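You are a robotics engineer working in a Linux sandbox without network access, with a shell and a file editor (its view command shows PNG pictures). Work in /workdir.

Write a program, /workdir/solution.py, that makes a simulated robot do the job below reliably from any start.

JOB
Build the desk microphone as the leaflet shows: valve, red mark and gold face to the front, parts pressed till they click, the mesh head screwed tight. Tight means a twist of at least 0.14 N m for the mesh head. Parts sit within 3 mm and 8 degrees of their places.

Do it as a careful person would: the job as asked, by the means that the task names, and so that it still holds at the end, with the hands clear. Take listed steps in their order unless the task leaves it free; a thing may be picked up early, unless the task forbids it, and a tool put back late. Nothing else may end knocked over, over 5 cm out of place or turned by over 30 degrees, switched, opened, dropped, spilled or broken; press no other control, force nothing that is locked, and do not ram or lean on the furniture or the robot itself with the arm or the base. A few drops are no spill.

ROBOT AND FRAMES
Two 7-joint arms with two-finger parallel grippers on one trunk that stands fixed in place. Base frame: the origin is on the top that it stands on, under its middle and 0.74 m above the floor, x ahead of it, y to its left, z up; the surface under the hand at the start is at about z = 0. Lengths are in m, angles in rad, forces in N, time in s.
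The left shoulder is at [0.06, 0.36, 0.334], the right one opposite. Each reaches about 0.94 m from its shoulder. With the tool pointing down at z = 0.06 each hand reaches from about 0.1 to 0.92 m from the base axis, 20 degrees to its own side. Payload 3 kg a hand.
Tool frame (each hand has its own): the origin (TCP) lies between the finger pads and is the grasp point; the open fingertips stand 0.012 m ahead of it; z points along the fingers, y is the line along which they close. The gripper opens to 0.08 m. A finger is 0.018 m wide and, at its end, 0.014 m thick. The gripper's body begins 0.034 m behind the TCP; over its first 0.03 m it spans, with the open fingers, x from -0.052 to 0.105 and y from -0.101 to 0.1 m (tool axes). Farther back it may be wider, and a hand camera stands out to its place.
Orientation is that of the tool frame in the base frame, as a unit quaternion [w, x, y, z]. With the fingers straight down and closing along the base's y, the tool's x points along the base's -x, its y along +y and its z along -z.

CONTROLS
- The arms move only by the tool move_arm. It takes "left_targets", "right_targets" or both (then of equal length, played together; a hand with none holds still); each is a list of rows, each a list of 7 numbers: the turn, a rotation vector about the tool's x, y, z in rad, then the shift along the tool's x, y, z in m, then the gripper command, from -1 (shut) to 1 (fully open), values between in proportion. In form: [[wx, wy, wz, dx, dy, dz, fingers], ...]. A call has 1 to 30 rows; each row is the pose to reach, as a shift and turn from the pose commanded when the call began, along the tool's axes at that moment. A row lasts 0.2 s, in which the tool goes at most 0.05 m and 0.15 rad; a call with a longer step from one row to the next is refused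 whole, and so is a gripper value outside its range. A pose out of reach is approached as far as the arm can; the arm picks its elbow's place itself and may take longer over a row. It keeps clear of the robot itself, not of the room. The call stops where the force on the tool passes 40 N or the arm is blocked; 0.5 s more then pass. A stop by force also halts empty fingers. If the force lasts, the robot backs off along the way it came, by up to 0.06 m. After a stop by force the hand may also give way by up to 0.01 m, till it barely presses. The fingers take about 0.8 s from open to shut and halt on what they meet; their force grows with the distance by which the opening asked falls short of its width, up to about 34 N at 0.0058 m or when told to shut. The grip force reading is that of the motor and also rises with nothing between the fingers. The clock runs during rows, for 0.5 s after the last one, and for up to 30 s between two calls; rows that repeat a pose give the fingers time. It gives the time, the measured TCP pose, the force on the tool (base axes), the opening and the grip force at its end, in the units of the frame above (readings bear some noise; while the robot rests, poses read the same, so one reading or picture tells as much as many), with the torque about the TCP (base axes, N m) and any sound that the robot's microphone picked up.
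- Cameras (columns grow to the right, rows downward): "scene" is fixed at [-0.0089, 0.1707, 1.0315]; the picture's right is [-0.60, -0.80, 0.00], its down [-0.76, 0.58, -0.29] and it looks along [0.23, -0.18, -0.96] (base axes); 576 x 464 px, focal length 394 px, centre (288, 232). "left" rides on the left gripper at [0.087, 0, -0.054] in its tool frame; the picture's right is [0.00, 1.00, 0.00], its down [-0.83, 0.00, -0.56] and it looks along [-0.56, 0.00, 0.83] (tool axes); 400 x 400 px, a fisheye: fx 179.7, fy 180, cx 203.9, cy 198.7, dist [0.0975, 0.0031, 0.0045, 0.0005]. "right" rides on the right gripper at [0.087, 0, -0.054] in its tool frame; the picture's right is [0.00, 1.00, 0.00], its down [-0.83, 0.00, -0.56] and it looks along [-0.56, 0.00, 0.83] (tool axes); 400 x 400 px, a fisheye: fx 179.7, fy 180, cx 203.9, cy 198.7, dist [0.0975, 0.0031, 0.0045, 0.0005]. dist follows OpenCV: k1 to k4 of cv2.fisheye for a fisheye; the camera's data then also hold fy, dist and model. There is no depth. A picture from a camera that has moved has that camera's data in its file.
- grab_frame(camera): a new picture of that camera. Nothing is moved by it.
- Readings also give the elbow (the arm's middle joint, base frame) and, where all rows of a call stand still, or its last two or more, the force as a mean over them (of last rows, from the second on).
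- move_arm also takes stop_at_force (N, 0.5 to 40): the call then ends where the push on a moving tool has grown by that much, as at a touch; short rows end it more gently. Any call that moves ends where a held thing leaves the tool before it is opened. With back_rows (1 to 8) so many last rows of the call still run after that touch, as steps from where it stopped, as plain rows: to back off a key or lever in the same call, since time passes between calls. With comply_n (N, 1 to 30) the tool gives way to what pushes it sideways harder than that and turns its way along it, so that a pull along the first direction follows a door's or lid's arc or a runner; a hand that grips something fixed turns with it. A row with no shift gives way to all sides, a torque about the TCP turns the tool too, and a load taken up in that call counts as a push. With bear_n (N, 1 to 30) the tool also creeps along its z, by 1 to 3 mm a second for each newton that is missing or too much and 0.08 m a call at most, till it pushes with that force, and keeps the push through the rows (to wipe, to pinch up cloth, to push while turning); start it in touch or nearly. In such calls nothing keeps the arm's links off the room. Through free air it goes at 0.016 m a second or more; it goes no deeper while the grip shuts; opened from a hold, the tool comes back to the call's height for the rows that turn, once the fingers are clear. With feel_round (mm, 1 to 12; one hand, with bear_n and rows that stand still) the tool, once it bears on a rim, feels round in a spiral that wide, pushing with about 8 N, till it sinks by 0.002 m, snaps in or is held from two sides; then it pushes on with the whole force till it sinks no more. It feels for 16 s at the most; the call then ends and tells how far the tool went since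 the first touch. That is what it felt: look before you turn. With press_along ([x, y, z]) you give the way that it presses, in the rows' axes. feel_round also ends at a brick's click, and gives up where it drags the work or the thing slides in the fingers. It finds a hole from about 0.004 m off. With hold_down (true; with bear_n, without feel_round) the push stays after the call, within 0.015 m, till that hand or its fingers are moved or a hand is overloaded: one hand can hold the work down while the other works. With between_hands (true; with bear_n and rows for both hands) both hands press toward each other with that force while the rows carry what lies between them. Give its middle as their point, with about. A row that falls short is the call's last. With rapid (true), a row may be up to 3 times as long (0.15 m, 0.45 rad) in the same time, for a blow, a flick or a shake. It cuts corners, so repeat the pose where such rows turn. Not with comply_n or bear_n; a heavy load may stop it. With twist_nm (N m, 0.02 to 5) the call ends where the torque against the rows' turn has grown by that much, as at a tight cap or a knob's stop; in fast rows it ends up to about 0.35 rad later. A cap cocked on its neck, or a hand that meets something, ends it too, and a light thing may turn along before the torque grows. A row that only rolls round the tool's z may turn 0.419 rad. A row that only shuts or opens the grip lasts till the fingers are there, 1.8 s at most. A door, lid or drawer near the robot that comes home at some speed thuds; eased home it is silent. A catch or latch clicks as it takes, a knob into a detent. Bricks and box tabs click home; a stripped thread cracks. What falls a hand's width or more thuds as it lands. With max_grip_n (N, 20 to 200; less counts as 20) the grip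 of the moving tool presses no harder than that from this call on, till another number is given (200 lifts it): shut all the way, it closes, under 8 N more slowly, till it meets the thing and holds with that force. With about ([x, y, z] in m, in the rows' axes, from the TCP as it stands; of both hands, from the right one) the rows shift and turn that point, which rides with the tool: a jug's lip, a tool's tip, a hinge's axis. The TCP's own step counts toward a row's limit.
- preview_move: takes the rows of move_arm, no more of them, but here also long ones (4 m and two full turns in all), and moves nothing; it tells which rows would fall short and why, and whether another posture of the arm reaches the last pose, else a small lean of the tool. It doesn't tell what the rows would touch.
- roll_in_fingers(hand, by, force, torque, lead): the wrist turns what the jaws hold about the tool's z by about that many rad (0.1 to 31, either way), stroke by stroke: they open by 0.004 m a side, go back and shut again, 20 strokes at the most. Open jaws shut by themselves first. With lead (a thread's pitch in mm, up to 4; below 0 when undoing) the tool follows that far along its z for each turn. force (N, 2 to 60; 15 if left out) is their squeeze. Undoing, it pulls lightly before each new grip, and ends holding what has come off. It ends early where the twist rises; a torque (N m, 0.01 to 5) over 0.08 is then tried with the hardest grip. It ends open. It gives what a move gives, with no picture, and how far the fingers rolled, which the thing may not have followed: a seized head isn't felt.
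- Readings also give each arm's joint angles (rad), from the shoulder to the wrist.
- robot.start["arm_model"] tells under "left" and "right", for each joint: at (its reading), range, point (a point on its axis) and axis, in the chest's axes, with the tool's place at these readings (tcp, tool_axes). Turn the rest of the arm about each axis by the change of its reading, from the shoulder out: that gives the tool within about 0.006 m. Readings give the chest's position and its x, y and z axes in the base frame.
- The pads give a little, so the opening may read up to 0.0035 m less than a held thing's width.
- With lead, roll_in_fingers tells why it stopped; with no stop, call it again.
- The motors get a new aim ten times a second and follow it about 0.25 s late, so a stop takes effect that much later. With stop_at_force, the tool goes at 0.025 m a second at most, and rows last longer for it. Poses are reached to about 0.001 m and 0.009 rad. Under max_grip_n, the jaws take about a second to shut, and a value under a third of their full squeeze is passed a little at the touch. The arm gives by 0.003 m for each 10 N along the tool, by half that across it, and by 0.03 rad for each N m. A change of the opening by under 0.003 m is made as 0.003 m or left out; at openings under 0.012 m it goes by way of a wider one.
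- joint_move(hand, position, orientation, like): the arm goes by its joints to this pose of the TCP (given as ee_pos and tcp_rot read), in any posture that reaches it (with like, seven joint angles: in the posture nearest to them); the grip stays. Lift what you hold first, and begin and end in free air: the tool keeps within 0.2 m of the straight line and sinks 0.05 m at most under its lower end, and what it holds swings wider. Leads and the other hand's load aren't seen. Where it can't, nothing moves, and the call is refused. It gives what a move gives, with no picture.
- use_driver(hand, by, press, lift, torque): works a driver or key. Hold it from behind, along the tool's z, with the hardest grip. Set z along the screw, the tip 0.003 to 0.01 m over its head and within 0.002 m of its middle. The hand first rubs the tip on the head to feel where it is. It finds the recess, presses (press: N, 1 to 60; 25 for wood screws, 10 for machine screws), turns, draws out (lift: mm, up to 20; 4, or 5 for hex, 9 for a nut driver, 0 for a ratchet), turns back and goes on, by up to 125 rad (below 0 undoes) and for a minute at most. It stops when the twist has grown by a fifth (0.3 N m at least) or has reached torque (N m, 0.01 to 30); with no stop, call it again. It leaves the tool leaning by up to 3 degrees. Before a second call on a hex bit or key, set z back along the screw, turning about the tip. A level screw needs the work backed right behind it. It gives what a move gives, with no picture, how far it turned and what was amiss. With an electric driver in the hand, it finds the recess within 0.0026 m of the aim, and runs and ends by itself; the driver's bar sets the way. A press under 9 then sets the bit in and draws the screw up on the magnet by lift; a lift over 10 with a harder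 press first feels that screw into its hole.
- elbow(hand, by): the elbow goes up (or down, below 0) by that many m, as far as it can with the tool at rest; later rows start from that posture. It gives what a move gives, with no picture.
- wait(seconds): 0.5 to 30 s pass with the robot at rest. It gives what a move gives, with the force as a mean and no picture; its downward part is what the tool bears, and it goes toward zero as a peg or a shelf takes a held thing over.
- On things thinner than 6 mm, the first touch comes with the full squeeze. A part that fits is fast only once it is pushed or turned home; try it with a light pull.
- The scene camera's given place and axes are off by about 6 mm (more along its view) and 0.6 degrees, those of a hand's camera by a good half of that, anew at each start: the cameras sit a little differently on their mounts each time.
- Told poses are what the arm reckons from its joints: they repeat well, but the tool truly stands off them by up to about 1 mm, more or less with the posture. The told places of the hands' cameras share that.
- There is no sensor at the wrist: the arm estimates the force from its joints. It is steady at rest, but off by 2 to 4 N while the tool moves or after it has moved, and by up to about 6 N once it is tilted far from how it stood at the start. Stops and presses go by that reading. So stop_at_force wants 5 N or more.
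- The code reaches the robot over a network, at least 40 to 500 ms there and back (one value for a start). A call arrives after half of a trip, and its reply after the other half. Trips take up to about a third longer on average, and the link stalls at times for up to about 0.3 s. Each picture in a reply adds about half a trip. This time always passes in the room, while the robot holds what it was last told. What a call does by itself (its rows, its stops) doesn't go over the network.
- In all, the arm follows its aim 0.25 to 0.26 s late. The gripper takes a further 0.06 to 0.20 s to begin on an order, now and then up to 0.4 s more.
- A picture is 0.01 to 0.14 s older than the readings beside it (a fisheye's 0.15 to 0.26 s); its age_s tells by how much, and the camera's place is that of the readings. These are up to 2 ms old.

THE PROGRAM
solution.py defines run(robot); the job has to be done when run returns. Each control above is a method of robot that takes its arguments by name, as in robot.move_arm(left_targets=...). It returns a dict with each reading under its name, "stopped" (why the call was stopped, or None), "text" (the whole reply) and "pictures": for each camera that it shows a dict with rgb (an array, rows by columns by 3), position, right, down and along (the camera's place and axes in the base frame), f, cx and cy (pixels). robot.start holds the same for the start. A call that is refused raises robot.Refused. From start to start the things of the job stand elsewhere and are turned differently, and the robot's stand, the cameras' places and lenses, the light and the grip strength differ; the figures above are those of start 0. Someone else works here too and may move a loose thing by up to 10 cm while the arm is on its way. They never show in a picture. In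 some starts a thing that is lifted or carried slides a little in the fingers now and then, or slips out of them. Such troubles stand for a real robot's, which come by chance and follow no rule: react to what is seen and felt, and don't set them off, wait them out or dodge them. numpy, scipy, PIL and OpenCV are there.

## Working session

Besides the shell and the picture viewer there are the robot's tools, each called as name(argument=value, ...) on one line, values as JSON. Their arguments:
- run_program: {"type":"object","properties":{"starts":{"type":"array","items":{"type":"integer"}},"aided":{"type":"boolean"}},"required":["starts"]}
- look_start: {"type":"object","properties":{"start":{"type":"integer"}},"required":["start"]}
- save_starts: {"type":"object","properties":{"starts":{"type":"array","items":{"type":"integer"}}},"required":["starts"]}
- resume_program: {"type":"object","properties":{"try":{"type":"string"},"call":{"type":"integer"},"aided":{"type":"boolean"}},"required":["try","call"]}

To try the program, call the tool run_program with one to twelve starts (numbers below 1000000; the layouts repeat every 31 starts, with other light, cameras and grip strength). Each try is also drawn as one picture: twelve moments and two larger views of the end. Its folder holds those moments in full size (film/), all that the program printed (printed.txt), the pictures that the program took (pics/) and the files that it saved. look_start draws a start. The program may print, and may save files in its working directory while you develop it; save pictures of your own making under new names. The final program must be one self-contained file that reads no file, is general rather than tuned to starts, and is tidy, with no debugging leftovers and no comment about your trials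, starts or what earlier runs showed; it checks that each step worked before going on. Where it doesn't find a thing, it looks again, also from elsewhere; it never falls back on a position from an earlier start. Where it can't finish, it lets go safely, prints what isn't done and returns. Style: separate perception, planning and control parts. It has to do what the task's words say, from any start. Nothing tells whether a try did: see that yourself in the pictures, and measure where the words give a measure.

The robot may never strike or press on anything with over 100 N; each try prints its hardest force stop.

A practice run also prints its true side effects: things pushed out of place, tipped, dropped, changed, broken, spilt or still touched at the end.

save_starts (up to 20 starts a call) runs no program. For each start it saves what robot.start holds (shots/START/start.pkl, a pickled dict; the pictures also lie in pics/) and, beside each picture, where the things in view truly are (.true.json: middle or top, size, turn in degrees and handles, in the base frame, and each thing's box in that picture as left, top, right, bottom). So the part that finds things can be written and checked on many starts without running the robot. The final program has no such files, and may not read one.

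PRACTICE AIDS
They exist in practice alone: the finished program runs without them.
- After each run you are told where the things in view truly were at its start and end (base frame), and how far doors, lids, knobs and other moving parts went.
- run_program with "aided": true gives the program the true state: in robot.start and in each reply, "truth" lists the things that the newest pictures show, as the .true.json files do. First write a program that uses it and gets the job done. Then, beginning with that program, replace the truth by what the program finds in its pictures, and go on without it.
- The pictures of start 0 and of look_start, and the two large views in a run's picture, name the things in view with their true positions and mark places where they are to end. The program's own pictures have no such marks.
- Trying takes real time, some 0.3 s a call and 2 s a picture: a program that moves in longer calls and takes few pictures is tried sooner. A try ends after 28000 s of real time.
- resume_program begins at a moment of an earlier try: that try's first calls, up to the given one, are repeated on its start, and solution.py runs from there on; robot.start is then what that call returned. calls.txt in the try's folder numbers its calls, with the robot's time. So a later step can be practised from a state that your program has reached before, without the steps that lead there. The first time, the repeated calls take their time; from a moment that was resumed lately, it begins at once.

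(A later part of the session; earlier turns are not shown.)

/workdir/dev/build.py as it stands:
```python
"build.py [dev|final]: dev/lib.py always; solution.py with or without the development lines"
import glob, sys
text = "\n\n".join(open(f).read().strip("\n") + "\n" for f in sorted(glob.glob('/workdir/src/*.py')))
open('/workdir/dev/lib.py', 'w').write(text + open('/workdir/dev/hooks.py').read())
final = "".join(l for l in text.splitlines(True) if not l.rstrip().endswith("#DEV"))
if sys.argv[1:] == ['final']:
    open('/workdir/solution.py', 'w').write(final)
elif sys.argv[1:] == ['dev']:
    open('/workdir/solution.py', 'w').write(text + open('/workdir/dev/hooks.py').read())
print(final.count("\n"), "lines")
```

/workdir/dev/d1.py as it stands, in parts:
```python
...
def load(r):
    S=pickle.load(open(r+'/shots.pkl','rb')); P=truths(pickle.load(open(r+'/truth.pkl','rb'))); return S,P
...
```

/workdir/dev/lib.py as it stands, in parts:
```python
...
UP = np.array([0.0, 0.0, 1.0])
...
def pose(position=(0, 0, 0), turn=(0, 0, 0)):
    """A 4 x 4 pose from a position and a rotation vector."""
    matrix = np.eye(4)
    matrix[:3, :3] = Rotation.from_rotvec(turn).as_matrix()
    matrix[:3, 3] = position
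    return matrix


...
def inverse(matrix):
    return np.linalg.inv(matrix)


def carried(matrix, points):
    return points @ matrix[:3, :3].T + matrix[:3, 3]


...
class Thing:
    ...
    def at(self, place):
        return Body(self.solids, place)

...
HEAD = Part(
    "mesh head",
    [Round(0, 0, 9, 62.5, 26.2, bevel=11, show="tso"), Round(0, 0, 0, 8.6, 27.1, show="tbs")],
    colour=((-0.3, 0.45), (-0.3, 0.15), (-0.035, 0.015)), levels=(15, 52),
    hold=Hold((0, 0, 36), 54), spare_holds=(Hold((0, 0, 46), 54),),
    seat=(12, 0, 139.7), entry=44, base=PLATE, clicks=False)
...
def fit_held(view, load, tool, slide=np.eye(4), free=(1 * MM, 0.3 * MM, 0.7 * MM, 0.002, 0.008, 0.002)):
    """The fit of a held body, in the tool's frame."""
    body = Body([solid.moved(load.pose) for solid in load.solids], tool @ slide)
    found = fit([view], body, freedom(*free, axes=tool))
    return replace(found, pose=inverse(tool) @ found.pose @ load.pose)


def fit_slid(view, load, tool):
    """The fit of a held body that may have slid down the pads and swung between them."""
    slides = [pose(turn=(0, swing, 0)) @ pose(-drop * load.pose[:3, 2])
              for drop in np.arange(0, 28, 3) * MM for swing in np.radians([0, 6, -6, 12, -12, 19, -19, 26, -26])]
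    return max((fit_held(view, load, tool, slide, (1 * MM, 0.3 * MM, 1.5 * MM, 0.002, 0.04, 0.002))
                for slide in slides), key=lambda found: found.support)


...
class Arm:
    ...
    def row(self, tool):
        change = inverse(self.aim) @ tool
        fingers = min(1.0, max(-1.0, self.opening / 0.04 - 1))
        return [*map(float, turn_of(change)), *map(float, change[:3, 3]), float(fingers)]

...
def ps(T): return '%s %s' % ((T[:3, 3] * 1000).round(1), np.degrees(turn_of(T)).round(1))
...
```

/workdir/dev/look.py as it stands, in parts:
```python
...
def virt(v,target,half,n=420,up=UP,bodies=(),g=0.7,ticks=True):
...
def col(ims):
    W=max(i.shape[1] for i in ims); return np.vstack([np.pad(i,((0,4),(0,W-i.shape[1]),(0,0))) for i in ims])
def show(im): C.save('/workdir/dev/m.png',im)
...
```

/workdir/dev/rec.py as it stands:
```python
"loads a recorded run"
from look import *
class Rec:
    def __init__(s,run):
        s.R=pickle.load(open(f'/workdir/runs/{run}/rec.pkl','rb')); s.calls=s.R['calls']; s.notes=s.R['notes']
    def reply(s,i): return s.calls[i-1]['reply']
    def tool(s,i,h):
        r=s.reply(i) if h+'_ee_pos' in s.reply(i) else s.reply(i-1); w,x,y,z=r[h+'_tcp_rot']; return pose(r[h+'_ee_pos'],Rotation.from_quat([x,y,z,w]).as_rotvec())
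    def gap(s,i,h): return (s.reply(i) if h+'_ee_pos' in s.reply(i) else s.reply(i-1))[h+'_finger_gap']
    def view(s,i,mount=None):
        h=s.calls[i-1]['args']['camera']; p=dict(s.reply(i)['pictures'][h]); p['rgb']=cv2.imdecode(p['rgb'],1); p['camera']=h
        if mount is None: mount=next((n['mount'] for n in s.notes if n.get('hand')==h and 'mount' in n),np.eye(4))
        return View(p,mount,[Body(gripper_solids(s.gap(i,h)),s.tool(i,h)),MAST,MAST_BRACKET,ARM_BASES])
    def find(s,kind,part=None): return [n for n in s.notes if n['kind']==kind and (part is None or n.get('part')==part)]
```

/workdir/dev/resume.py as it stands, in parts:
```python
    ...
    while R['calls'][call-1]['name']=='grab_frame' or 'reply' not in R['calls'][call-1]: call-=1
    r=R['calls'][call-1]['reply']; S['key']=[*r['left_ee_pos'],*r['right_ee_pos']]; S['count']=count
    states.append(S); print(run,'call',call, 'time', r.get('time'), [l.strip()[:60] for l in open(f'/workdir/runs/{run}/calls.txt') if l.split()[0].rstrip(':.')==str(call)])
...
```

View /workdir/dev/m.png

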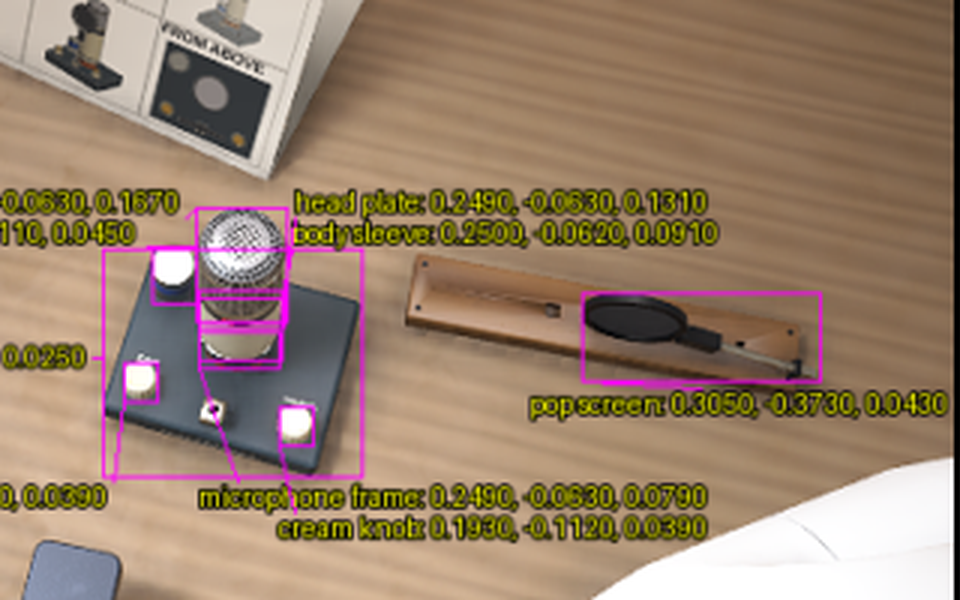

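```bash
cd /workdir && python dev/build.py dev
```

```text
2395 lines
```

run_program(starts=[137,138,139,140,141,142,143,144,145,146], aided=true)

```text
start 137: the program ran to its end; ended at 2257 s after 949 calls; force stops 0; side effects: none; picture: runs/074_start137/film.png
truly, at the start (base frame, m): microphone foot middle [0.292, -0.04, 0.025], turned -84.0 degrees; damper ring middle [0.163, 0.022, 0.005], turned -69.0 degrees; green amplifier board middle [0.32, -0.21, 0.036], turned -90.0 degrees; body sleeve middle [0.201, 0.278, 0.035], turned -111.0 degrees; transformer can middle [0.349, 0.081, 0.016], turned -116.0 degrees; microphone frame middle [0.191, -0.19, 0.041], turned -66.0 degrees; glass valve middle [0.315, -0.275, 0.038], turned -90.0 degrees; head plate middle [0.185, -0.321, 0.011], turned -125.0 degrees; gold capsule middle [0.315, -0.33, 0.037], turned -90.0 degrees; mesh head middle [0.241, 0.186, 0.032], turned -79.0 degrees; cream knob middle [0.37, 0.153, 0.009], turned -118.0 degrees; cream knob middle [0.234, 0.107, 0.009], turned -118.0 degrees; pop screen middle [0.315, -0.405, 0.091], turned -90.0 degrees; microphone leaflet middle [0.508, 0.089, 0.133], turned -90.0 degrees
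truly, at the end (base frame, m): microphone foot middle [0.292, -0.04, 0.025], turned -84.0 degrees; damper ring middle [0.304, -0.039, 0.033], turned -48.0 degrees; body sleeve middle [0.304, -0.039, 0.091], turned 165.0 degrees; transformer can middle [0.324, 0.018, 0.045], turned -112.0 degrees; microphone frame middle [0.304, -0.039, 0.079], turned -84.0 degrees; head plate middle [0.304, -0.039, 0.131], turned -89.0 degrees; gold capsule middle [0.304, -0.039, 0.158], turned -84.0 degrees; mesh head middle [0.359, 0.209, 0.032], turned -71.0 degrees; cream knob middle [0.37, 0.153, 0.009], turned -118.0 degrees; cream knob middle [0.234, 0.107, 0.009], turned -118.0 degrees; pop screen middle [0.315, -0.405, 0.091], turned -90.0 degrees
Trying again: the right arm did not get through: the held thing left the tool.
Trying again: not to be seen: mesh head.
Trying again: no longer in its place: mesh head.
Trying again: not to be seen: mesh head.
Trying again: not to be seen: mesh head.
Trying again: not to be seen: mesh head.
Trying again: not to be seen: mesh head.
Stopped: not to be seen: mesh head. Not done: fit the mesh head, screw the mesh head tight, fit the left knob, fit the right knob, fit the pop screen.

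start 138: the program ran to its end; ended at 1086 s after 841 calls; force stops 0; side effects: none; picture: runs/074_start138/film.png
truly, at the start (base frame, m): microphone foot middle [0.236, -0.081, 0.025], turned -88.0 degrees; damper ring middle [0.134, 0.077, 0.005], turned -62.0 degrees; green amplifier board middle [0.32, -0.21, 0.036], turned -90.0 degrees; body sleeve middle [0.112, 0.165, 0.035], turned -68.0 degrees; transformer can middle [0.347, 0.025, 0.016], turned -106.0 degrees; microphone frame middle [0.093, -0.09, 0.041], turned -65.0 degrees; glass valve middle [0.315, -0.275, 0.038], turned -90.0 degrees; head plate middle [0.202, -0.273, 0.011], turned -96.0 degrees; gold capsule middle [0.315, -0.33, 0.037], turned -90.0 degrees; mesh head middle [0.213, 0.172, 0.032], turned -118.0 degrees; cream knob middle [0.309, 0.082, 0.009], turned -121.0 degrees; cream knob middle [0.358, 0.182, 0.009], turned -98.0 degrees; pop screen middle [0.315, -0.405, 0.091], turned -90.0 degrees; microphone leaflet middle [0.552, -0.066, 0.133], turned -104.0 degrees
truly, at the end (base frame, m): microphone foot middle [0.235, -0.081, 0.025], turned -88.0 degrees; damper ring middle [0.246, -0.08, 0.033], turned -58.0 degrees; body sleeve middle [0.247, -0.08, 0.091], turned -81.0 degrees; transformer can middle [0.271, -0.025, 0.045], turned -118.0 degrees; microphone frame middle [0.247, -0.08, 0.079], turned -88.0 degrees; head plate middle [0.247, -0.08, 0.131], turned -91.0 degrees; mesh head middle [0.247, -0.08, 0.167], turned -131.0 degrees; cream knob middle [0.197, -0.136, 0.039], turned -135.0 degrees; cream knob middle [0.193, -0.028, 0.039], turned -82.0 degrees; pop screen middle [0.188, -0.082, 0.115], turned -88.0 degrees
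The microphone is built.

start 139: the program ran to its end; ended at 1077 s after 859 calls; force stops 0; side effects: none; picture: runs/074_start139/film.png
truly, at the start (base frame, m): microphone foot middle [0.289, -0.113, 0.025], turned -98.0 degrees; damper ring middle [0.263, 0.036, 0.005], turned -79.0 degrees; green amplifier board middle [0.32, -0.26, 0.036], turned -90.0 degrees; body sleeve middle [0.171, 0.221, 0.035], turned -96.0 degrees; transformer can middle [0.353, 0.047, 0.016], turned -65.0 degrees; microphone frame middle [0.237, -0.255, 0.041], turned -106.0 degrees; glass valve middle [0.315, -0.325, 0.038], turned -90.0 degrees; head plate middle [0.202, -0.384, 0.011], turned -124.0 degrees; gold capsule middle [0.315, -0.38, 0.037], turned -90.0 degrees; mesh head middle [0.181, 0.123, 0.032], turned -100.0 degrees; cream knob middle [0.341, 0.096, 0.009], turned -63.0 degrees; cream knob middle [0.301, 0.177, 0.009], turned -107.0 degrees; pop screen middle [0.315, -0.455, 0.091], turned -90.0 degrees; microphone leaflet middle [0.516, -0.092, 0.133], turned -87.0 degrees
truly, at the end (base frame, m): microphone foot middle [0.289, -0.113, 0.025], turned -98.0 degrees; damper ring middle [0.301, -0.114, 0.033], turned -131.0 degrees; body sleeve middle [0.301, -0.115, 0.091], turned -44.0 degrees; transformer can middle [0.334, -0.064, 0.045], turned -103.0 degrees; microphone frame middle [0.301, -0.115, 0.079], turned -97.0 degrees; head plate middle [0.301, -0.115, 0.131], turned -98.0 degrees; mesh head middle [0.301, -0.115, 0.167], turned 66.0 degrees; cream knob middle [0.256, -0.054, 0.039], turned -10.0 degrees; cream knob middle [0.242, -0.161, 0.039], turned -161.0 degrees; pop screen middle [0.242, -0.107, 0.115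], turned -97.0 degrees
Trying again: the right arm did not get through: the held thing left the tool.
The microphone is built.

start 140: the program ran to its end; ended at 1157 s after 830 calls; force stops 0; side effects: none; picture: runs/074_start140/film.png
truly, at the start (base frame, m): microphone foot middle [0.285, -0.06, 0.025], turned -78.0 degrees; damper ring middle [0.105, -0.012, 0.005], turned -69.0 degrees; green amplifier board middle [0.32, -0.21, 0.036], turned -90.0 degrees; body sleeve middle [0.115, 0.215, 0.035], turned -95.0 degrees; transformer can middle [0.335, 0.086, 0.016], turned -85.0 degrees; microphone frame middle [0.117, -0.197, 0.041], turned -80.0 degrees; glass valve middle [0.315, -0.275, 0.038], turned -90.0 degrees; head plate middle [0.233, -0.323, 0.011], turned -80.0 degrees; gold capsule middle [0.315, -0.33, 0.037], turned -90.0 degrees; mesh head middle [0.107, 0.095, 0.032], turned -94.0 degrees; cream knob middle [0.396, 0.129, 0.009], turned -84.0 degrees; cream knob middle [0.182, 0.207, 0.009], turned -114.0 degrees; pop screen middle [0.315, -0.405, 0.091], turned -90.0 degrees; microphone leaflet middle [0.548, 0.014, 0.133], turned -84.0 degrees
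truly, at the end (base frame, m): microphone foot middle [0.356, -0.027, 0.025], turned -77.0 degrees; damper ring middle [0.369, -0.025, 0.033], turned -56.0 degrees; body sleeve middle [0.368, -0.024, 0.091], turned -82.0 degrees; transformer can middle [0.381, 0.034, 0.045], turned -104.0 degrees; microphone frame middle [0.368, -0.024, 0.079], turned -77.0 degrees; head plate middle [0.368, -0.024, 0.131], turned -76.0 degrees; mesh head middle [0.368, -0.024, 0.167], turned 178.0 degrees; cream knob middle [0.305, 0.017, 0.039], turned -146.0 degrees; cream knob middle [0.329, -0.089, 0.039], turned -176.0 degrees; pop screen middle [0.311, -0.038, 0.115], turned -77.0 degrees
Trying again: the right camera's views of the foot do not agree.
Trying again: the head plate slipped out of the fingers.
The microphone is built.

start 141: the program ran to its end; ended at 1468 s after 913 calls; force stops 0; side effects: none; picture: runs/074_start141/film.png
truly, at the start (base frame, m): microphone foot middle [0.302, -0.116, 0.025], turned -74.0 degrees; damper ring middle [0.161, -0.071, 0.005], turned -69.0 degrees; green amplifier board middle [0.32, -0.26, 0.036], turned -90.0 degrees; body sleeve middle [0.141, 0.217, 0.035], turned -75.0 degrees; transformer can middle [0.323, 0.009, 0.016], turned -100.0 degrees; microphone frame middle [0.169, -0.272, 0.041], turned -83.0 degrees; glass valve middle [0.315, -0.325, 0.038], turned -90.0 degrees; head plate middle [0.191, -0.361, 0.011], turned -74.0 degrees; gold capsule middle [0.315, -0.38, 0.037], turned -90.0 degrees; mesh head middle [0.107, 0.036, 0.032], turned -127.0 degrees; cream knob middle [0.243, 0.032, 0.009], turned -83.0 degrees; cream knob middle [0.187, 0.055, 0.009], turned -103.0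 degrees; pop screen middle [0.315, -0.455, 0.091], turned -90.0 degrees; microphone leaflet middle [0.593, 0.051, 0.133], turned -94.0 degrees
truly, at the end (base frame, m): microphone foot middle [0.302, -0.116, 0.025], turned -74.0 degrees; damper ring middle [0.314, -0.112, 0.033], turned -53.0 degrees; body sleeve middle [0.313, -0.113, 0.091], turned -119.0 degrees; transformer can middle [0.324, -0.053, 0.045], turned -115.0 degrees; microphone frame middle [0.314, -0.112, 0.079], turned -74.0 degrees; head plate middle [0.314, -0.112, 0.131], turned -74.0 degrees; mesh head middle [0.314, -0.112, 0.167], turned -52.0 degrees; cream knob middle [0.249, -0.075, 0.039], turned -52.0 degrees; cream knob middle [0.279, -0.179, 0.039], turned -103.0 degrees; pop screen middle [0.257, -0.128, 0.115], turned -74.0 degrees
Trying again: the head plate has slid in the fingers.
Trying again: the right knob has slid in the fingers.
Trying again: the pop screen slipped out of the fingers.
The microphone is built.

start 142: the program ran to its end; ended at 2277 s after 929 calls; force stops 0; side effects: none; picture: runs/074_start142/film.png
truly, at the start (base frame, m): microphone foot middle [0.296, -0.011, 0.025], turned -68.0 degrees; damper ring middle [0.138, 0.115, 0.005], turned -98.0 degrees; green amplifier board middle [0.32, -0.16, 0.036], turned -90.0 degrees; body sleeve middle [0.308, 0.333, 0.035], turned -100.0 degrees; transformer can middle [0.391, 0.133, 0.016], turned -78.0 degrees; microphone frame middle [0.131, -0.134, 0.041], turned -126.0 degrees; glass valve middle [0.315, -0.225, 0.038], turned -90.0 degrees; head plate middle [0.133, -0.249, 0.011], turned -105.0 degrees; gold capsule middle [0.315, -0.28, 0.037], turned -90.0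 degrees; mesh head middle [0.149, 0.213, 0.032], turned -122.0 degrees; cream knob middle [0.389, 0.195, 0.009], turned -127.0 degrees; cream knob middle [0.188, 0.297, 0.009], turned -89.0 degrees; pop screen middle [0.315, -0.355, 0.091], turned -90.0 degrees; microphone leaflet middle [0.56, 0.038, 0.133], turned -95.0 degrees
truly, at the end (base frame, m): microphone foot middle [0.296, -0.011, 0.025], turned -68.0 degrees; damper ring middle [0.307, -0.006, 0.033], turned -106.0 degrees; body sleeve middle [0.307, -0.007, 0.091], turned -155.0 degrees; transformer can middle [0.312, 0.054, 0.045], turned -91.0 degrees; microphone frame middle [0.307, -0.006, 0.079], turned -69.0 degrees; head plate middle [0.307, -0.006, 0.131], turned -69.0 degrees; gold capsule middle [0.307, -0.006, 0.158], turned -69.0 degrees; mesh head middle [0.146, 0.086, 0.032], turned 136.0 degrees; cream knob middle [0.389, 0.195, 0.009], turned -127.0 degrees; cream knob middle [0.188, 0.297, 0.009], turned -89.0 degrees; pop screen middle [0.315, -0.355, 0.091], turned -90.0 degrees
Trying again: no longer in its place: transformer can.
Trying again: the mesh head has slid in the fingers.
Trying again: no longer in its place: mesh head.
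Trying again: not to be seen: mesh head.
Trying again: not to be seen: mesh head.
Trying again: not to be seen: mesh head.
Trying again: not to be seen: mesh head.
Trying again: not to be seen: mesh head.
Stopped: not to be seen: mesh head. Not done: fit the mesh head, screw the mesh head tight, fit the left knob, fit the right knob, fit the pop screen.

start 143: the program ran to its end; ended at 1010 s after 803 calls; force stops 0; side effects: none; picture: runs/074_start143/film.png
truly, at the start (base frame, m): microphone foot middle [0.302, -0.034, 0.025], turned -91.0 degrees; damper ring middle [0.171, -0.014, 0.005], turned -122.0 degrees; green amplifier board middle [0.32, -0.21, 0.036], turned -90.0 degrees; body sleeve middle [0.101, 0.136, 0.035], turned -127.0 degrees; transformer can middle [0.332, 0.115, 0.016], turned -92.0 degrees; microphone frame middle [0.206, -0.208, 0.041], turned -79.0 degrees; glass valve middle [0.315, -0.275, 0.038], turned -90.0 degrees; head plate middle [0.109, -0.211, 0.011], turned -61.0 degrees; gold capsule middle [0.315, -0.33, 0.037], turned -90.0 degrees; mesh head middle [0.238, 0.178, 0.032], turned -94.0 degrees; cream knob middle [0.375, 0.16, 0.009], turned -119.0 degrees; cream knob middle [0.353, 0.226, 0.009], turned -99.0 degrees; pop screen middle [0.315, -0.405, 0.091], turned -90.0 degrees; microphone leaflet middle [0.568, 0.134, 0.133], turned -89.0 degrees
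truly, at the end (base frame, m): microphone foot middle [0.302, -0.034, 0.025], turned -90.0 degrees; damper ring middle [0.315, -0.034, 0.033], turned -107.0 degrees; body sleeve middle [0.314, -0.034, 0.091], turned -131.0 degrees; transformer can middle [0.341, 0.02, 0.045], turned -92.0 degrees; microphone frame middle [0.314, -0.034, 0.079], turned -91.0 degrees; head plate middle [0.314, -0.034, 0.131], turned -93.0 degrees; mesh head middle [0.314, -0.034, 0.167], turned -110.0 degrees; cream knob middle [0.263, 0.02, 0.039], turned -119.0 degrees; cream knob middle [0.262, -0.088, 0.039], turned -145.0 degrees; pop screen middle [0.255, -0.034, 0.115], turned -90.0 degrees
The microphone is built.

start 144: the program ran to its end; ended at 1381 s after 841 calls; force stops 0; side effects: none; picture: runs/074_start144/film.png
truly, at the start (base frame, m): microphone foot middle [0.239, -0.06, 0.025], turned -74.0 degrees; damper ring middle [0.186, 0.08, 0.005], turned -92.0 degrees; green amplifier board middle [0.32, -0.21, 0.036], turned -90.0 degrees; body sleeve middle [0.143, 0.203, 0.035], turned -99.0 degrees; transformer can middle [0.332, 0.064, 0.016], turned -86.0 degrees; microphone frame middle [0.131, -0.197, 0.041], turned -82.0 degrees; glass valve middle [0.315, -0.275, 0.038], turned -90.0 degrees; head plate middle [0.263, -0.326, 0.011], turned -90.0 degrees; gold capsule middle [0.315, -0.33, 0.037], turned -90.0 degrees; mesh head middle [0.228, 0.173, 0.032], turned -120.0 degrees; cream knob middle [0.267, 0.1, 0.009], turned -100.0 degrees; cream knob middle [0.176, 0.261, 0.009], turned -84.0 degrees; pop screen middle [0.315, -0.405, 0.091], turned -90.0 degrees; microphone leaflet middle [0.545, 0.046, 0.133], turned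 -87.0 degrees
truly, at the end (base frame, m): microphone foot middle [0.239, -0.06, 0.025], turned -74.0 degrees; damper ring middle [0.251, -0.056, 0.033], turned -106.0 degrees; body sleeve middle [0.251, -0.057, 0.091], turned -128.0 degrees; transformer can middle [0.261, 0.003, 0.045], turned -85.0 degrees; microphone frame middle [0.251, -0.056, 0.079], turned -74.0 degrees; head plate middle [0.251, -0.057, 0.131], turned -75.0 degrees; mesh head middle [0.251, -0.057, 0.167], turned -135.0 degrees; cream knob middle [0.186, -0.019, 0.039], turned -71.0 degrees; cream knob middle [0.216, -0.123, 0.039], turned -68.0 degrees; pop screen middle [0.194, -0.073, 0.115], turned -73.0 degrees
The microphone is built.

start 145: the program ran to its end; ended at 971 s after 786 calls; force stops 0; side effects: none; picture: runs/074_start145/film.png
truly, at the start (base frame, m): microphone foot middle [0.219, -0.074, 0.025], turned -99.0 degrees; damper ring middle [0.24, 0.057, 0.005], turned -90.0 degrees; green amplifier board middle [0.32, -0.21, 0.036], turned -90.0 degrees; body sleeve middle [0.102, 0.19, 0.035], turned -105.0 degrees; transformer can middle [0.361, 0.052, 0.016], turned -115.0 degrees; microphone frame middle [0.194, -0.212, 0.041], turned -56.0 degrees; glass valve middle [0.315, -0.275, 0.038], turned -90.0 degrees; head plate middle [0.234, -0.325, 0.011], turned -62.0 degrees; gold capsule middle [0.315, -0.33, 0.037], turned -90.0 degrees; mesh head middle [0.201, 0.185, 0.032], turned -79.0 degrees; cream knob middle [0.309, 0.051, 0.009], turned -106.0 degrees; cream knob middle [0.272, 0.163, 0.009], turned -125.0 degrees; pop screen middle [0.315, -0.405, 0.091], turned -90.0 degrees; microphone leaflet middle [0.548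, -0.016, 0.133], turned -103.0 degrees
truly, at the end (base frame, m): microphone foot middle [0.219, -0.073, 0.025], turned -98.0 degrees; damper ring middle [0.231, -0.075, 0.033], turned -98.0 degrees; body sleeve middle [0.23, -0.075, 0.091], turned -143.0 degrees; transformer can middle [0.264, -0.025, 0.045], turned -123.0 degrees; microphone frame middle [0.231, -0.075, 0.079], turned -98.0 degrees; head plate middle [0.231, -0.075, 0.131], turned -98.0 degrees; mesh head middle [0.231, -0.075, 0.167], turned -87.0 degrees; cream knob middle [0.187, -0.014, 0.039], turned -99.0 degrees; cream knob middle [0.171, -0.121, 0.039], turned -163.0 degrees; pop screen middle [0.172, -0.067, 0.115], turned -98.0 degrees
The microphone is built.

start 146: the program ran to its end; ended at 1073 s after 825 calls; force stops 0; side effects: none; picture: runs/074_start146/film.png
truly, at the start (base frame, m): microphone foot middle [0.302, -0.056, 0.025], turned -94.0 degrees; damper ring middle [0.138, -0.026, 0.005], turned -121.0 degrees; green amplifier board middle [0.32, -0.21, 0.036], turned -90.0 degrees; body sleeve middle [0.203, 0.293, 0.035], turned -115.0 degrees; transformer can middle [0.416, 0.052, 0.016], turned -104.0 degrees; microphone frame middle [0.118, -0.185, 0.041], turned -118.0 degrees; glass valve middle [0.315, -0.275, 0.038], turned -90.0 degrees; head plate middle [0.195, -0.286, 0.011], turned -110.0 degrees; gold capsule middle [0.315, -0.33, 0.037], turned -90.0 degrees; mesh head middle [0.179, 0.201, 0.032], turned -72.0 degrees; cream knob middle [0.322, 0.069, 0.009], turned -101.0 degrees; cream knob middle [0.356, 0.242, 0.009], turned -110.0 degrees; pop screen middle [0.315, -0.405, 0.091], turned -90.0 degrees;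 microphone leaflet middle [0.584, 0.027, 0.133], turned -88.0 degrees
truly, at the end (base frame, m): microphone foot middle [0.302, -0.056, 0.025], turned -94.0 degrees; damper ring middle [0.315, -0.057, 0.033], turned -109.0 degrees; body sleeve middle [0.314, -0.058, 0.091], turned -120.0 degrees; transformer can middle [0.344, -0.005, 0.045], turned -124.0 degrees; microphone frame middle [0.314, -0.057, 0.079], turned -95.0 degrees; head plate middle [0.314, -0.057, 0.131], turned -96.0 degrees; mesh head middle [0.314, -0.057, 0.167], turned -91.0 degrees; cream knob middle [0.267, 0.001, 0.039], turned -105.0 degrees; cream knob middle [0.258, -0.107, 0.039], turned -159.0 degrees; pop screen middle [0.256, -0.053, 0.115], turned -94.0 degrees
The microphone is built.
```

```bash
cd /workdir; tail -qn1 runs/07[0-4]*/log.txt; dev/S 074 140 | grep -v '^==' | grep -v strokes | head -60
```

```text
672 1631 real 808 s, cpu 78 s
 45  957 real 57 s, cpu 5 s
137 1119 real 215 s, cpu 49 s
340 3254 real 4145 s, cpu 2822 s
949 2257 real 3051 s, cpu 867 s
841 1086 real 1807 s, cpu 77 s
859 1077 real 1772 s, cpu 130 s
830 1157 real 1806 s, cpu 73 s
913 1468 real 2158 s, cpu 122 s
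929 2277 real 2946 s, cpu 887 s
803 1010 real 1716 s, cpu 76 s
841 1381 real 2120 s, cpu 73 s
786  971 real 1600 s, cpu 74 s
825 1073 real 1738 s, cpu 77 s
428 621 TROUBLE the right arm did not get through: the held thing left the tool
510 0 TROUBLE not to be seen: mesh head
558 0 TROUBLE no longer in its place: mesh head
614 0 TROUBLE not to be seen: mesh head
688 0 TROUBLE not to be seen: mesh head
778 0 TROUBLE not to be seen: mesh head
845 0 TROUBLE not to be seen: mesh head
947 0 TROUBLE not to be seen: mesh head
947 0 GAVE UP not to be seen: mesh head
716 0 mark [0. 0. 0.] [0. 0. -4.1]
432 525 ~ joint_move heard: thud stop: stopped (right hand): the held thing left the tool; the commanded pose is now the measured
432 525 TROUBLE the right arm did not get through: the held thing left the tool
733 0 mark [0. 0. 0.] [0. 0. 0.6]
SLIDES; 316 plate [-0.2  0.   2.2] t1; 797 knob [0.9 0.7 2.1] t3; 801 knob [ 0.6 -0.   1.8] t3
 41 0 TROUBLE the right camera's views of the foot do not agree
363 539 TROUBLE the head plate slipped out of the fingers
714 0 mark [0. 0. 0.] [0. 0. 3.7]
 0 0 TROUBLE the right arm did not get through: the robot refused the move
317 526 TROUBLE the head plate has slid in the fingers
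709 0 mark [0. 0. 0.] [0. 0. -0.8]
769 0 TROUBLE the right knob has slid in the fingers
830 1310 TROUBLE the pop screen slipped out of the fingers
859 0 REFUSED joint_move it found no way there; nothing moved
SLIDES; 321 plate [-0.5 -0.2  0.3] t7; 893 screen [-1.7  0.1 -0.9] t0
112 196 TROUBLE no longer in its place: transformer can
419 0 TROUBLE the mesh head has slid in the fingers
429 0 TROUBLE no longer in its place: mesh head
484 0 TROUBLE not to be seen: mesh head
588 0 TROUBLE not to be seen: mesh head
665 0 TROUBLE not to be seen: mesh head
767 0 TROUBLE not to be seen: mesh head
839 0 TROUBLE not to be seen: mesh head
927 0 TROUBLE not to be seen: mesh head
927 0 GAVE UP not to be seen: mesh head
380 488 early 16.8 [-0.4, -0.6, 2.7]
383 490 early 16.7 [-0.5, -2.3, 1.3]
668 0 mark [-0. 0. 0.] [0. 0. -3.6]
SLIDES; 376 capsule [ 4.9 -0.5 14.3] t2; 379 capsule [ 5.  -0.3 14.5] t2; 382 capsule [ 5.1 -0.1 15.1] t1
317 0 REFUSED joint_move it found no way there; nothing moved
520 879 ~ joint_move heard: pop
693 0 mark [0. 0. 0.] [0. 0. 1.]
762 0 REFUSED joint_move it found no way there; nothing moved
645 0 mark [0. 0. 0.] [0. 0. -0.6]
153 0 REFUSED joint_move it found no way there; nothing moved
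702 0 mark [0. 0. 0.] [0. 0. -1.3]
```

```bash
cd /workdir && for r in 137 142; do echo == $r; dev/L 074_start$r 160 | sed -n '/fit the mesh head/,$p' | grep -v '~' | head -42; done
```

```text
== 137
408 0 ----- fit the mesh head
408 0 plan mesh head right cost 1.66 pitch 0 [1.2 0.4 0.1 2.1 -0.1 0.6 -0.5] slack 4
415 0 check mesh head [240.5 188.4 0.] [0. 0. 0.] 0.64 99
419 0 check mesh head [241. 185.9 0.] [0. 0. 0.] 0.80 117
419 0 at grip [-1.5 0.2 0.3] [-0. 0. -0.1]
421 612 gripped gap 53.1 37.40 [-0.4, 0.1, 1.1]
427 0 TRUE SLIDE [0.3 -0.4 0.7] tilt 0
427 0 held [0.9 -0.1 0.4] [-0. -0.2 0.] 0.82 slid [-0.1 0.5 -0.3] [0.9 0.3 0.] 0.85
428 621 TROUBLE the right arm did not get through: the held thing left the tool
432 0 search fallen mesh head [564.1 453.5 0.] [-0. -0. -95.5] 0.57 0.26 0
438 0 search fallen mesh head [355.1 195.3 0.] [0. 0. 81.2] 0.44 0.46 1
444 0 search fallen mesh head [112.9 317.8 0.] [-0. -0. -94.1] 0.50 0.52 0
447 0 search fallen mesh head [722.6 298.4 0.] [0. 0. -28.4] 0.25 0.45 0
452 0 search fallen mesh head [526.3 12.2 0.] [-0. -0. -102.] 0.48 0.37 0
456 0 search fallen mesh head [55.2 -47.9 0.] [0. 0. -0.2] 0.54 0.37 0
459 0 search fallen mesh head [62.9 -271.8 0.] [0. 0. 16.8] 0.50 0.52 0
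465 0 search fallen mesh head [375.4 198.4 0.] [0. 0. 4.2] 0.44 0.37 2
472 0 search fallen mesh head [112.5 338.5 0.] [-0. -0. -94.9] 0.44 0.43 1
475 0 search fallen mesh head [365.6 205. 0.] [0. 0. -33.9] 0.38 0.36 3
478 0 check left knob [369.5 154.3 0.] [0. 0. 0.] 0.21 30
478 0 search fallen mesh head [358.4 212.5 0.] [0. 0. 96.2] 0.41 0.34 4
481 0 search fallen mesh head [358.4 212.5 0.] [0. 0. 96.2] 0.41 0.34 4
484 0 search fallen mesh head [523.3 280.4 0.] [0. 0. 1.6] 0.36 0.37 0
490 0 search fallen mesh head [535. 280. 0.] [0. 0. 178.7] 0.34 0.37 1
493 0 search fallen mesh head [737.8 278. 0.] [0. 0. 85.1] 0.18 0.40 0
498 0 search fallen mesh head [737.8 278. 0.] [0. 0. 85.1] 0.18 0.40 0
503 0 search fallen mesh head [737.8 278. 0.] [0. 0. 85.1] 0.18 0.40 0
506 0 search fallen mesh head [737.8 278. 0.] [0. 0. 85.1] 0.18 0.40 0
510 0 search fallen mesh head [737.8 278. 0.] [0. 0. 85.1] 0.18 0.40 0
510 0 TROUBLE not to be seen: mesh head
516 0 search left knob [369.5 154. 0.] [0. 0. 0.] 0.80 0.51 1
516 0 search right knob [233.9 107.6 0.] [0. 0. 0.] 0.77 0.50 0
516 0 search fallen mesh head [565.9 455. 0.] [-0. -0. -90.1] 0.62 0.27 0
524 0 search right knob [233.9 107.6 0.] [0. 0. 0.] 0.84 0.51 1
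524 0 search fallen mesh head [359.7 190.7 0.] [0. 0. -32.] 0.49 0.47 2
530 0 search fallen mesh head [58. -16.6 0.] [0. 0. 81.8] 0.49 0.43 1
533 0 search fallen mesh head [531.5 275.8 0.] [0. 0. 1.2] 0.44 0.52 0
538 0 search mesh head [117. 329.7 0.] [0. 0. -0.] 0.41 0.44 0
543 0 search mesh head [117. 331.1 0.] [0. 0. 0.] 0.31 0.44 1
546 0 search fallen mesh head [483.5 270. 0.] [0. 0. 91.3] 0.31 0.37 2
551 0 search fallen mesh head [366.1 205.8 0.] [0. 0. -35.] 0.45 0.35 3
551 0 righting 6.09
== 142
401 0 ----- fit the mesh head
401 0 plan mesh head right cost 1.65 pitch 0 [1.4 0.4 0. 2.1 -0. 0.6 -0.4] slack 4
408 0 check mesh head [149.8 214.8 0.] [0. 0. 0.1] 0.55 101
412 0 check mesh head [149. 214.9 0.] [0. 0. 0.1] 0.53 117
412 0 at grip [0.6 -0.3 -0.2] [0. -0.2 0.3]
413 616 gripped gap 53.2 36.70 [-0.6, 1.8, 1.5]
419 0 TRUE SLIDE [0.1 1.1 0.8] tilt 0
419 0 held [-0.1 0. -0.1] [0. -0.1 -0.] 0.40 slid [-0.2 -0.5 -3.5] [-0.9 -0.2 0.] 0.73
419 0 TROUBLE the mesh head has slid in the fingers
422 0 TRUE SLIDE [0.9 0.6 0.7] tilt 1
422 0 held [-0.4 -0.1 0.2] [0. -0. 0.] 0.49 slid [-4.2 16.1 4.7] [27. 7.1 0.] 0.70
423 630 down 51.3
425 633 plan mesh head right cost 1.65 pitch 0 [1.4 0.4 -0. 2.1 0. 0.6 -0.4] slack 4
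429 0 check mesh head [147.9 214.9 0.] [-0. -0. -14.9] 0.02 102
429 0 search mesh head [146.3 85.4 0.] [0. 0. -0.] 0.43 0.20 0
429 0 TROUBLE no longer in its place: mesh head
432 0 search fallen mesh head [128.9 84.3 0.] [0. 0. 164.] 0.40 0.36 0
435 0 search fallen mesh head [223.5 423.4 0.] [-0. -0. -116.] 0.51 0.28 0
439 0 search fallen mesh head [449.4 208.2 0.] [-0. -0. -161.] 0.36 0.40 0
442 0 search fallen mesh head [145.4 86.1 0.] [0. 0. 53.2] 0.39 0.28 1
445 0 search fallen mesh head [48.1 276.4 0.] [-0. -0. -169.3] 0.38 0.31 2
450 0 search fallen mesh head [41.3 270.5 0.] [-0. -0. -156.7] 0.28 0.32 3
453 0 search fallen mesh head [43. 267.6 0.] [-0. -0. -150.8] 0.27 0.31 4
456 0 search fallen mesh head [43. 267.6 0.] [-0. -0. -150.8] 0.27 0.31 4
459 0 search fallen mesh head [154.2 80. 0.] [0. 0. -50.5] 0.28 0.31 2
462 0 search fallen mesh head [146. 86.9 0.] [0. 0. -46.3] 0.33 0.31 3
465 0 search fallen mesh head [150.1 77.4 0.] [0. 0. -60.5] 0.36 0.31 3
471 0 search fallen mesh head [434. -30.7 0.] [-0. -0. -92.9] 0.44 0.51 0
474 0 search fallen mesh head [150.1 77.4 0.] [0. 0. -60.5] 0.36 0.32 3
477 0 search fallen mesh head [150.1 77.4 0.] [0. 0. -60.5] 0.36 0.32 3
480 0 search fallen mesh head [150.1 77.4 0.] [0. 0. -60.5] 0.36 0.32 3
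484 0 search fallen mesh head [150.1 77.4 0.] [0. 0. -60.5] 0.36 0.32 3
484 0 TROUBLE not to be seen: mesh head
490 0 search left knob [189.8 297.4 0.] [0. 0. 0.] 0.59 0.58 1
490 0 search right knob [388.7 193.5 0.] [0. 0. 0.] 0.54 0.57 1
490 0 search fallen mesh head [47. 279.1 0.] [0. 0. -12.1] 0.59 0.40 1
500 0 search left knob [189.4 297. 0.] [0. 0. 0.] 0.69 0.52 3
500 0 search right knob [390. 193.9 0.] [0. 0. 0.] 0.60 0.58 2
500 0 search fallen mesh head [137.6 85.4 0.] [0. 0. 174.7] 0.40 0.34 1
506 0 search fallen mesh head [418.2 -73.4 0.] [0. 0. -62.1] 0.37 0.40 0
511 0 search fallen mesh head [52.9 276.2 0.] [-0. -0. -152.9] 0.34 0.37 3
514 0 search fallen mesh head [444.6 -45. 0.] [0. 0. -83.8] 0.32 0.38 1
```

```bash
cd /workdir/dev && cat > q2.py <<'E'
from rec import *
ims=[]
for run,calls,p in (('074_start137',(438,465,475),(0.359,0.209,0.032)),('074_start142',(442,459,462),(0.146,0.086,0.032))):
    R=Rec(run); r=[]
    for i in calls:
        v=R.view(i); r.append(virt(v,p,0.06,300))
    ims.append(row(r))
    print([ (t['centre'],t.get('tilt')) for t in R.reply(calls[-1]).get('truth',[]) if 'mesh' in t['name']])
R=Rec('074_start142')
for i in range(417,426):
    c=R.calls[i-1]; r=c.get('reply',{}); print(i,c['name'],r.get('right_ee_pos'),r.get('right_wrist_force'),r.get('right_finger_gap'),(r.get('stopped') or '')[:100],r.get('heard'))
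ims.append(row([virt(R.view(i),carried(R.tool(i,'right'),np.array([0,0,0.0])),0.06,300) for i in (412,419,422)]))
show(col(ims))
E
python q2.py
```

```text
[([0.359, 0.209, 0.032], 180)]
[([0.146, 0.086, 0.032], 180)]
417 move_arm [0.1499, 0.2142, 0.1047] [-0.7, 1.1, 0.4] 0.0532  None
418 wait [0.1497, 0.2143, 0.1047] [-0.6, 0.9, 0.3] 0.0532  None
419 grab_frame None None None  None
420 joint_move [0.1494, 0.2138, 0.1087] [-0.1, 0.3, 1.1] 0.0532  None
421 wait [0.1495, 0.2138, 0.1086] [-0.2, 0.2, 0.9] 0.0532  None
422 grab_frame None None None  None
423 move_arm [0.1493, 0.2135, 0.0876] [-0.4, 1.4, 1.5] 0.0532  None
424 move_arm [0.1493, 0.2135, 0.0877] [-0.3, 1.3, 2.1] 0.0642  None
425 move_arm [0.1494, 0.2137, 0.1563] [-1.1, 0.8, -0.3] 0.0642  None
```

View /workdir/dev/m.png

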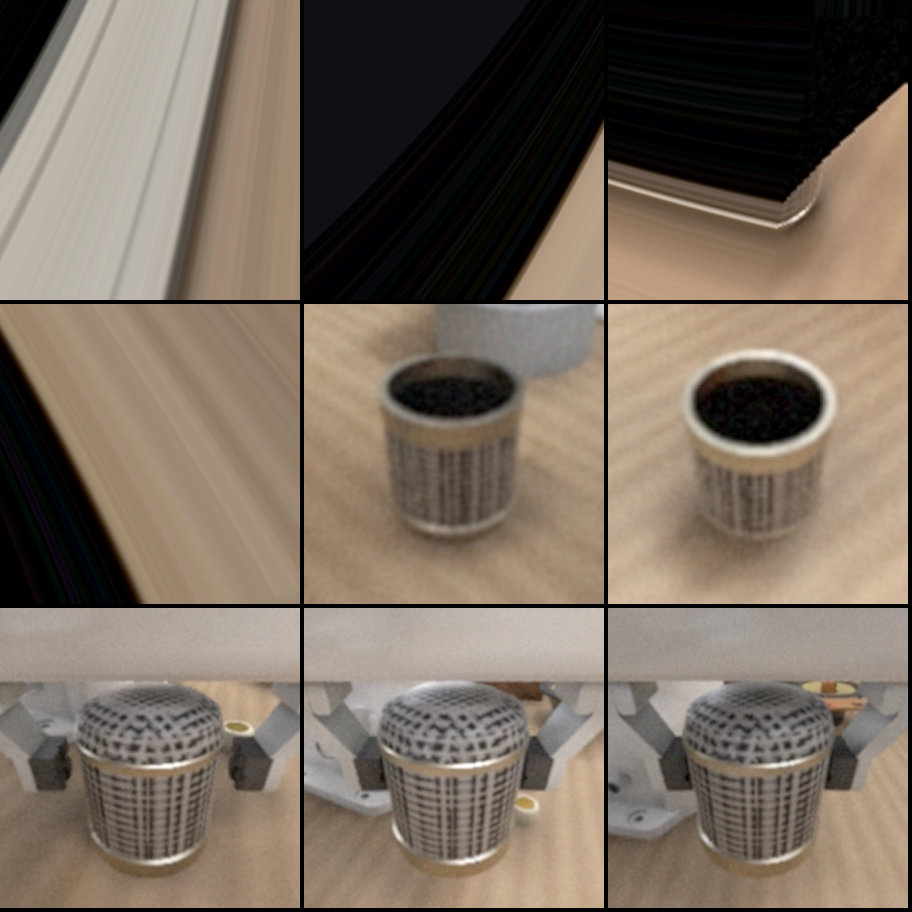

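```bash
cd /workdir/dev && cat > q3.py <<'E'
from rec import *
R=Rec('074_start142')
print(R.reply(423)['text'][:700])
g=R.find('gripped','mesh head')[0]; load=HEAD.at(g['held']); ims=[]
for i in (419,422):
    v=R.view(i); tool=R.tool(i,'right'); f=fit_held(v,load,tool); s=fit_slid(v,load,tool)
    t=[t for t in R.reply(i)['truth'] if 'mesh' in t['name']][0]
    print(i,f.support,f.count,s.support,s.count,ps(f.pose@inverse(load.pose)),ps(s.pose@inverse(load.pose)),'true',carried(inverse(tool),np.array(t['centre']))*1000,'model',carried(load.pose,UP*0.032)*1000)
    ims.append(row([virt(v,tool[:3,3],0.05,420,bodies=b) for b in ([],[HEAD.at(tool@f.pose)],[HEAD.at(tool@s.pose)])]))
show(col(ims))
E
python q3.py
```

```text
time: 629.7
left_ee_pos: [0.5137, 0.4118, 0.6635]
left_tcp_rot: [0.09, 0.005, 0.991, -0.098]
left_wrist_force: [1.1, -0.3, 1.2]
left_moment: [0.04, 0.09, -0.28]
left_finger_gap: 0.0215
left_finger_force: 0.0
left_joint angles: [0.564, -0.34, -0.578, 1.55, 0.014, 1.702, -0.01]
left_elbow: [0.0499, 0.42, 0.6548]
right_ee_pos: [0.1493, 0.2135, 0.0876]
right_tcp_rot: [-0.077, -0.702, 0.704, -0.076]
right_wrist_force: [-0.4, 1.4, 1.5]
right_moment: [-0.33, -0.07, 0.19]
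right_finger_gap: 0.0532
right_finger_force: 36.6
right_joint angles: [1.435, 0.553, -0.012, 1.922, -0.03, 0.881, -0.122]
right_elbow: [0.093, -0.126, 0.559]
right hand out of reach, approached as far as the arm can: row 5 (row 5: 
419 0.39744654297828674 118 0.7254770994186401 112 [-0.1   0.02 -0.1 ] [ 0.   -0.05 -0.  ] [-0.2   0.33  3.44] [-0.01  0.83 -0.  ] true [1.0914 1.0104 4.6966] model [-0.6314  0.0015  4.2017]
422 0.4903281331062317 118 0.7009966969490051 114 [-0.41 -0.11  0.18] [ 0.01 -0.03  0.  ] [-0.13 -0.19  0.  ] [ -0.   -27.97  -0.  ] true [1.8699 0.4987 4.5722] model [-0.6314  0.0015  4.2017]
```

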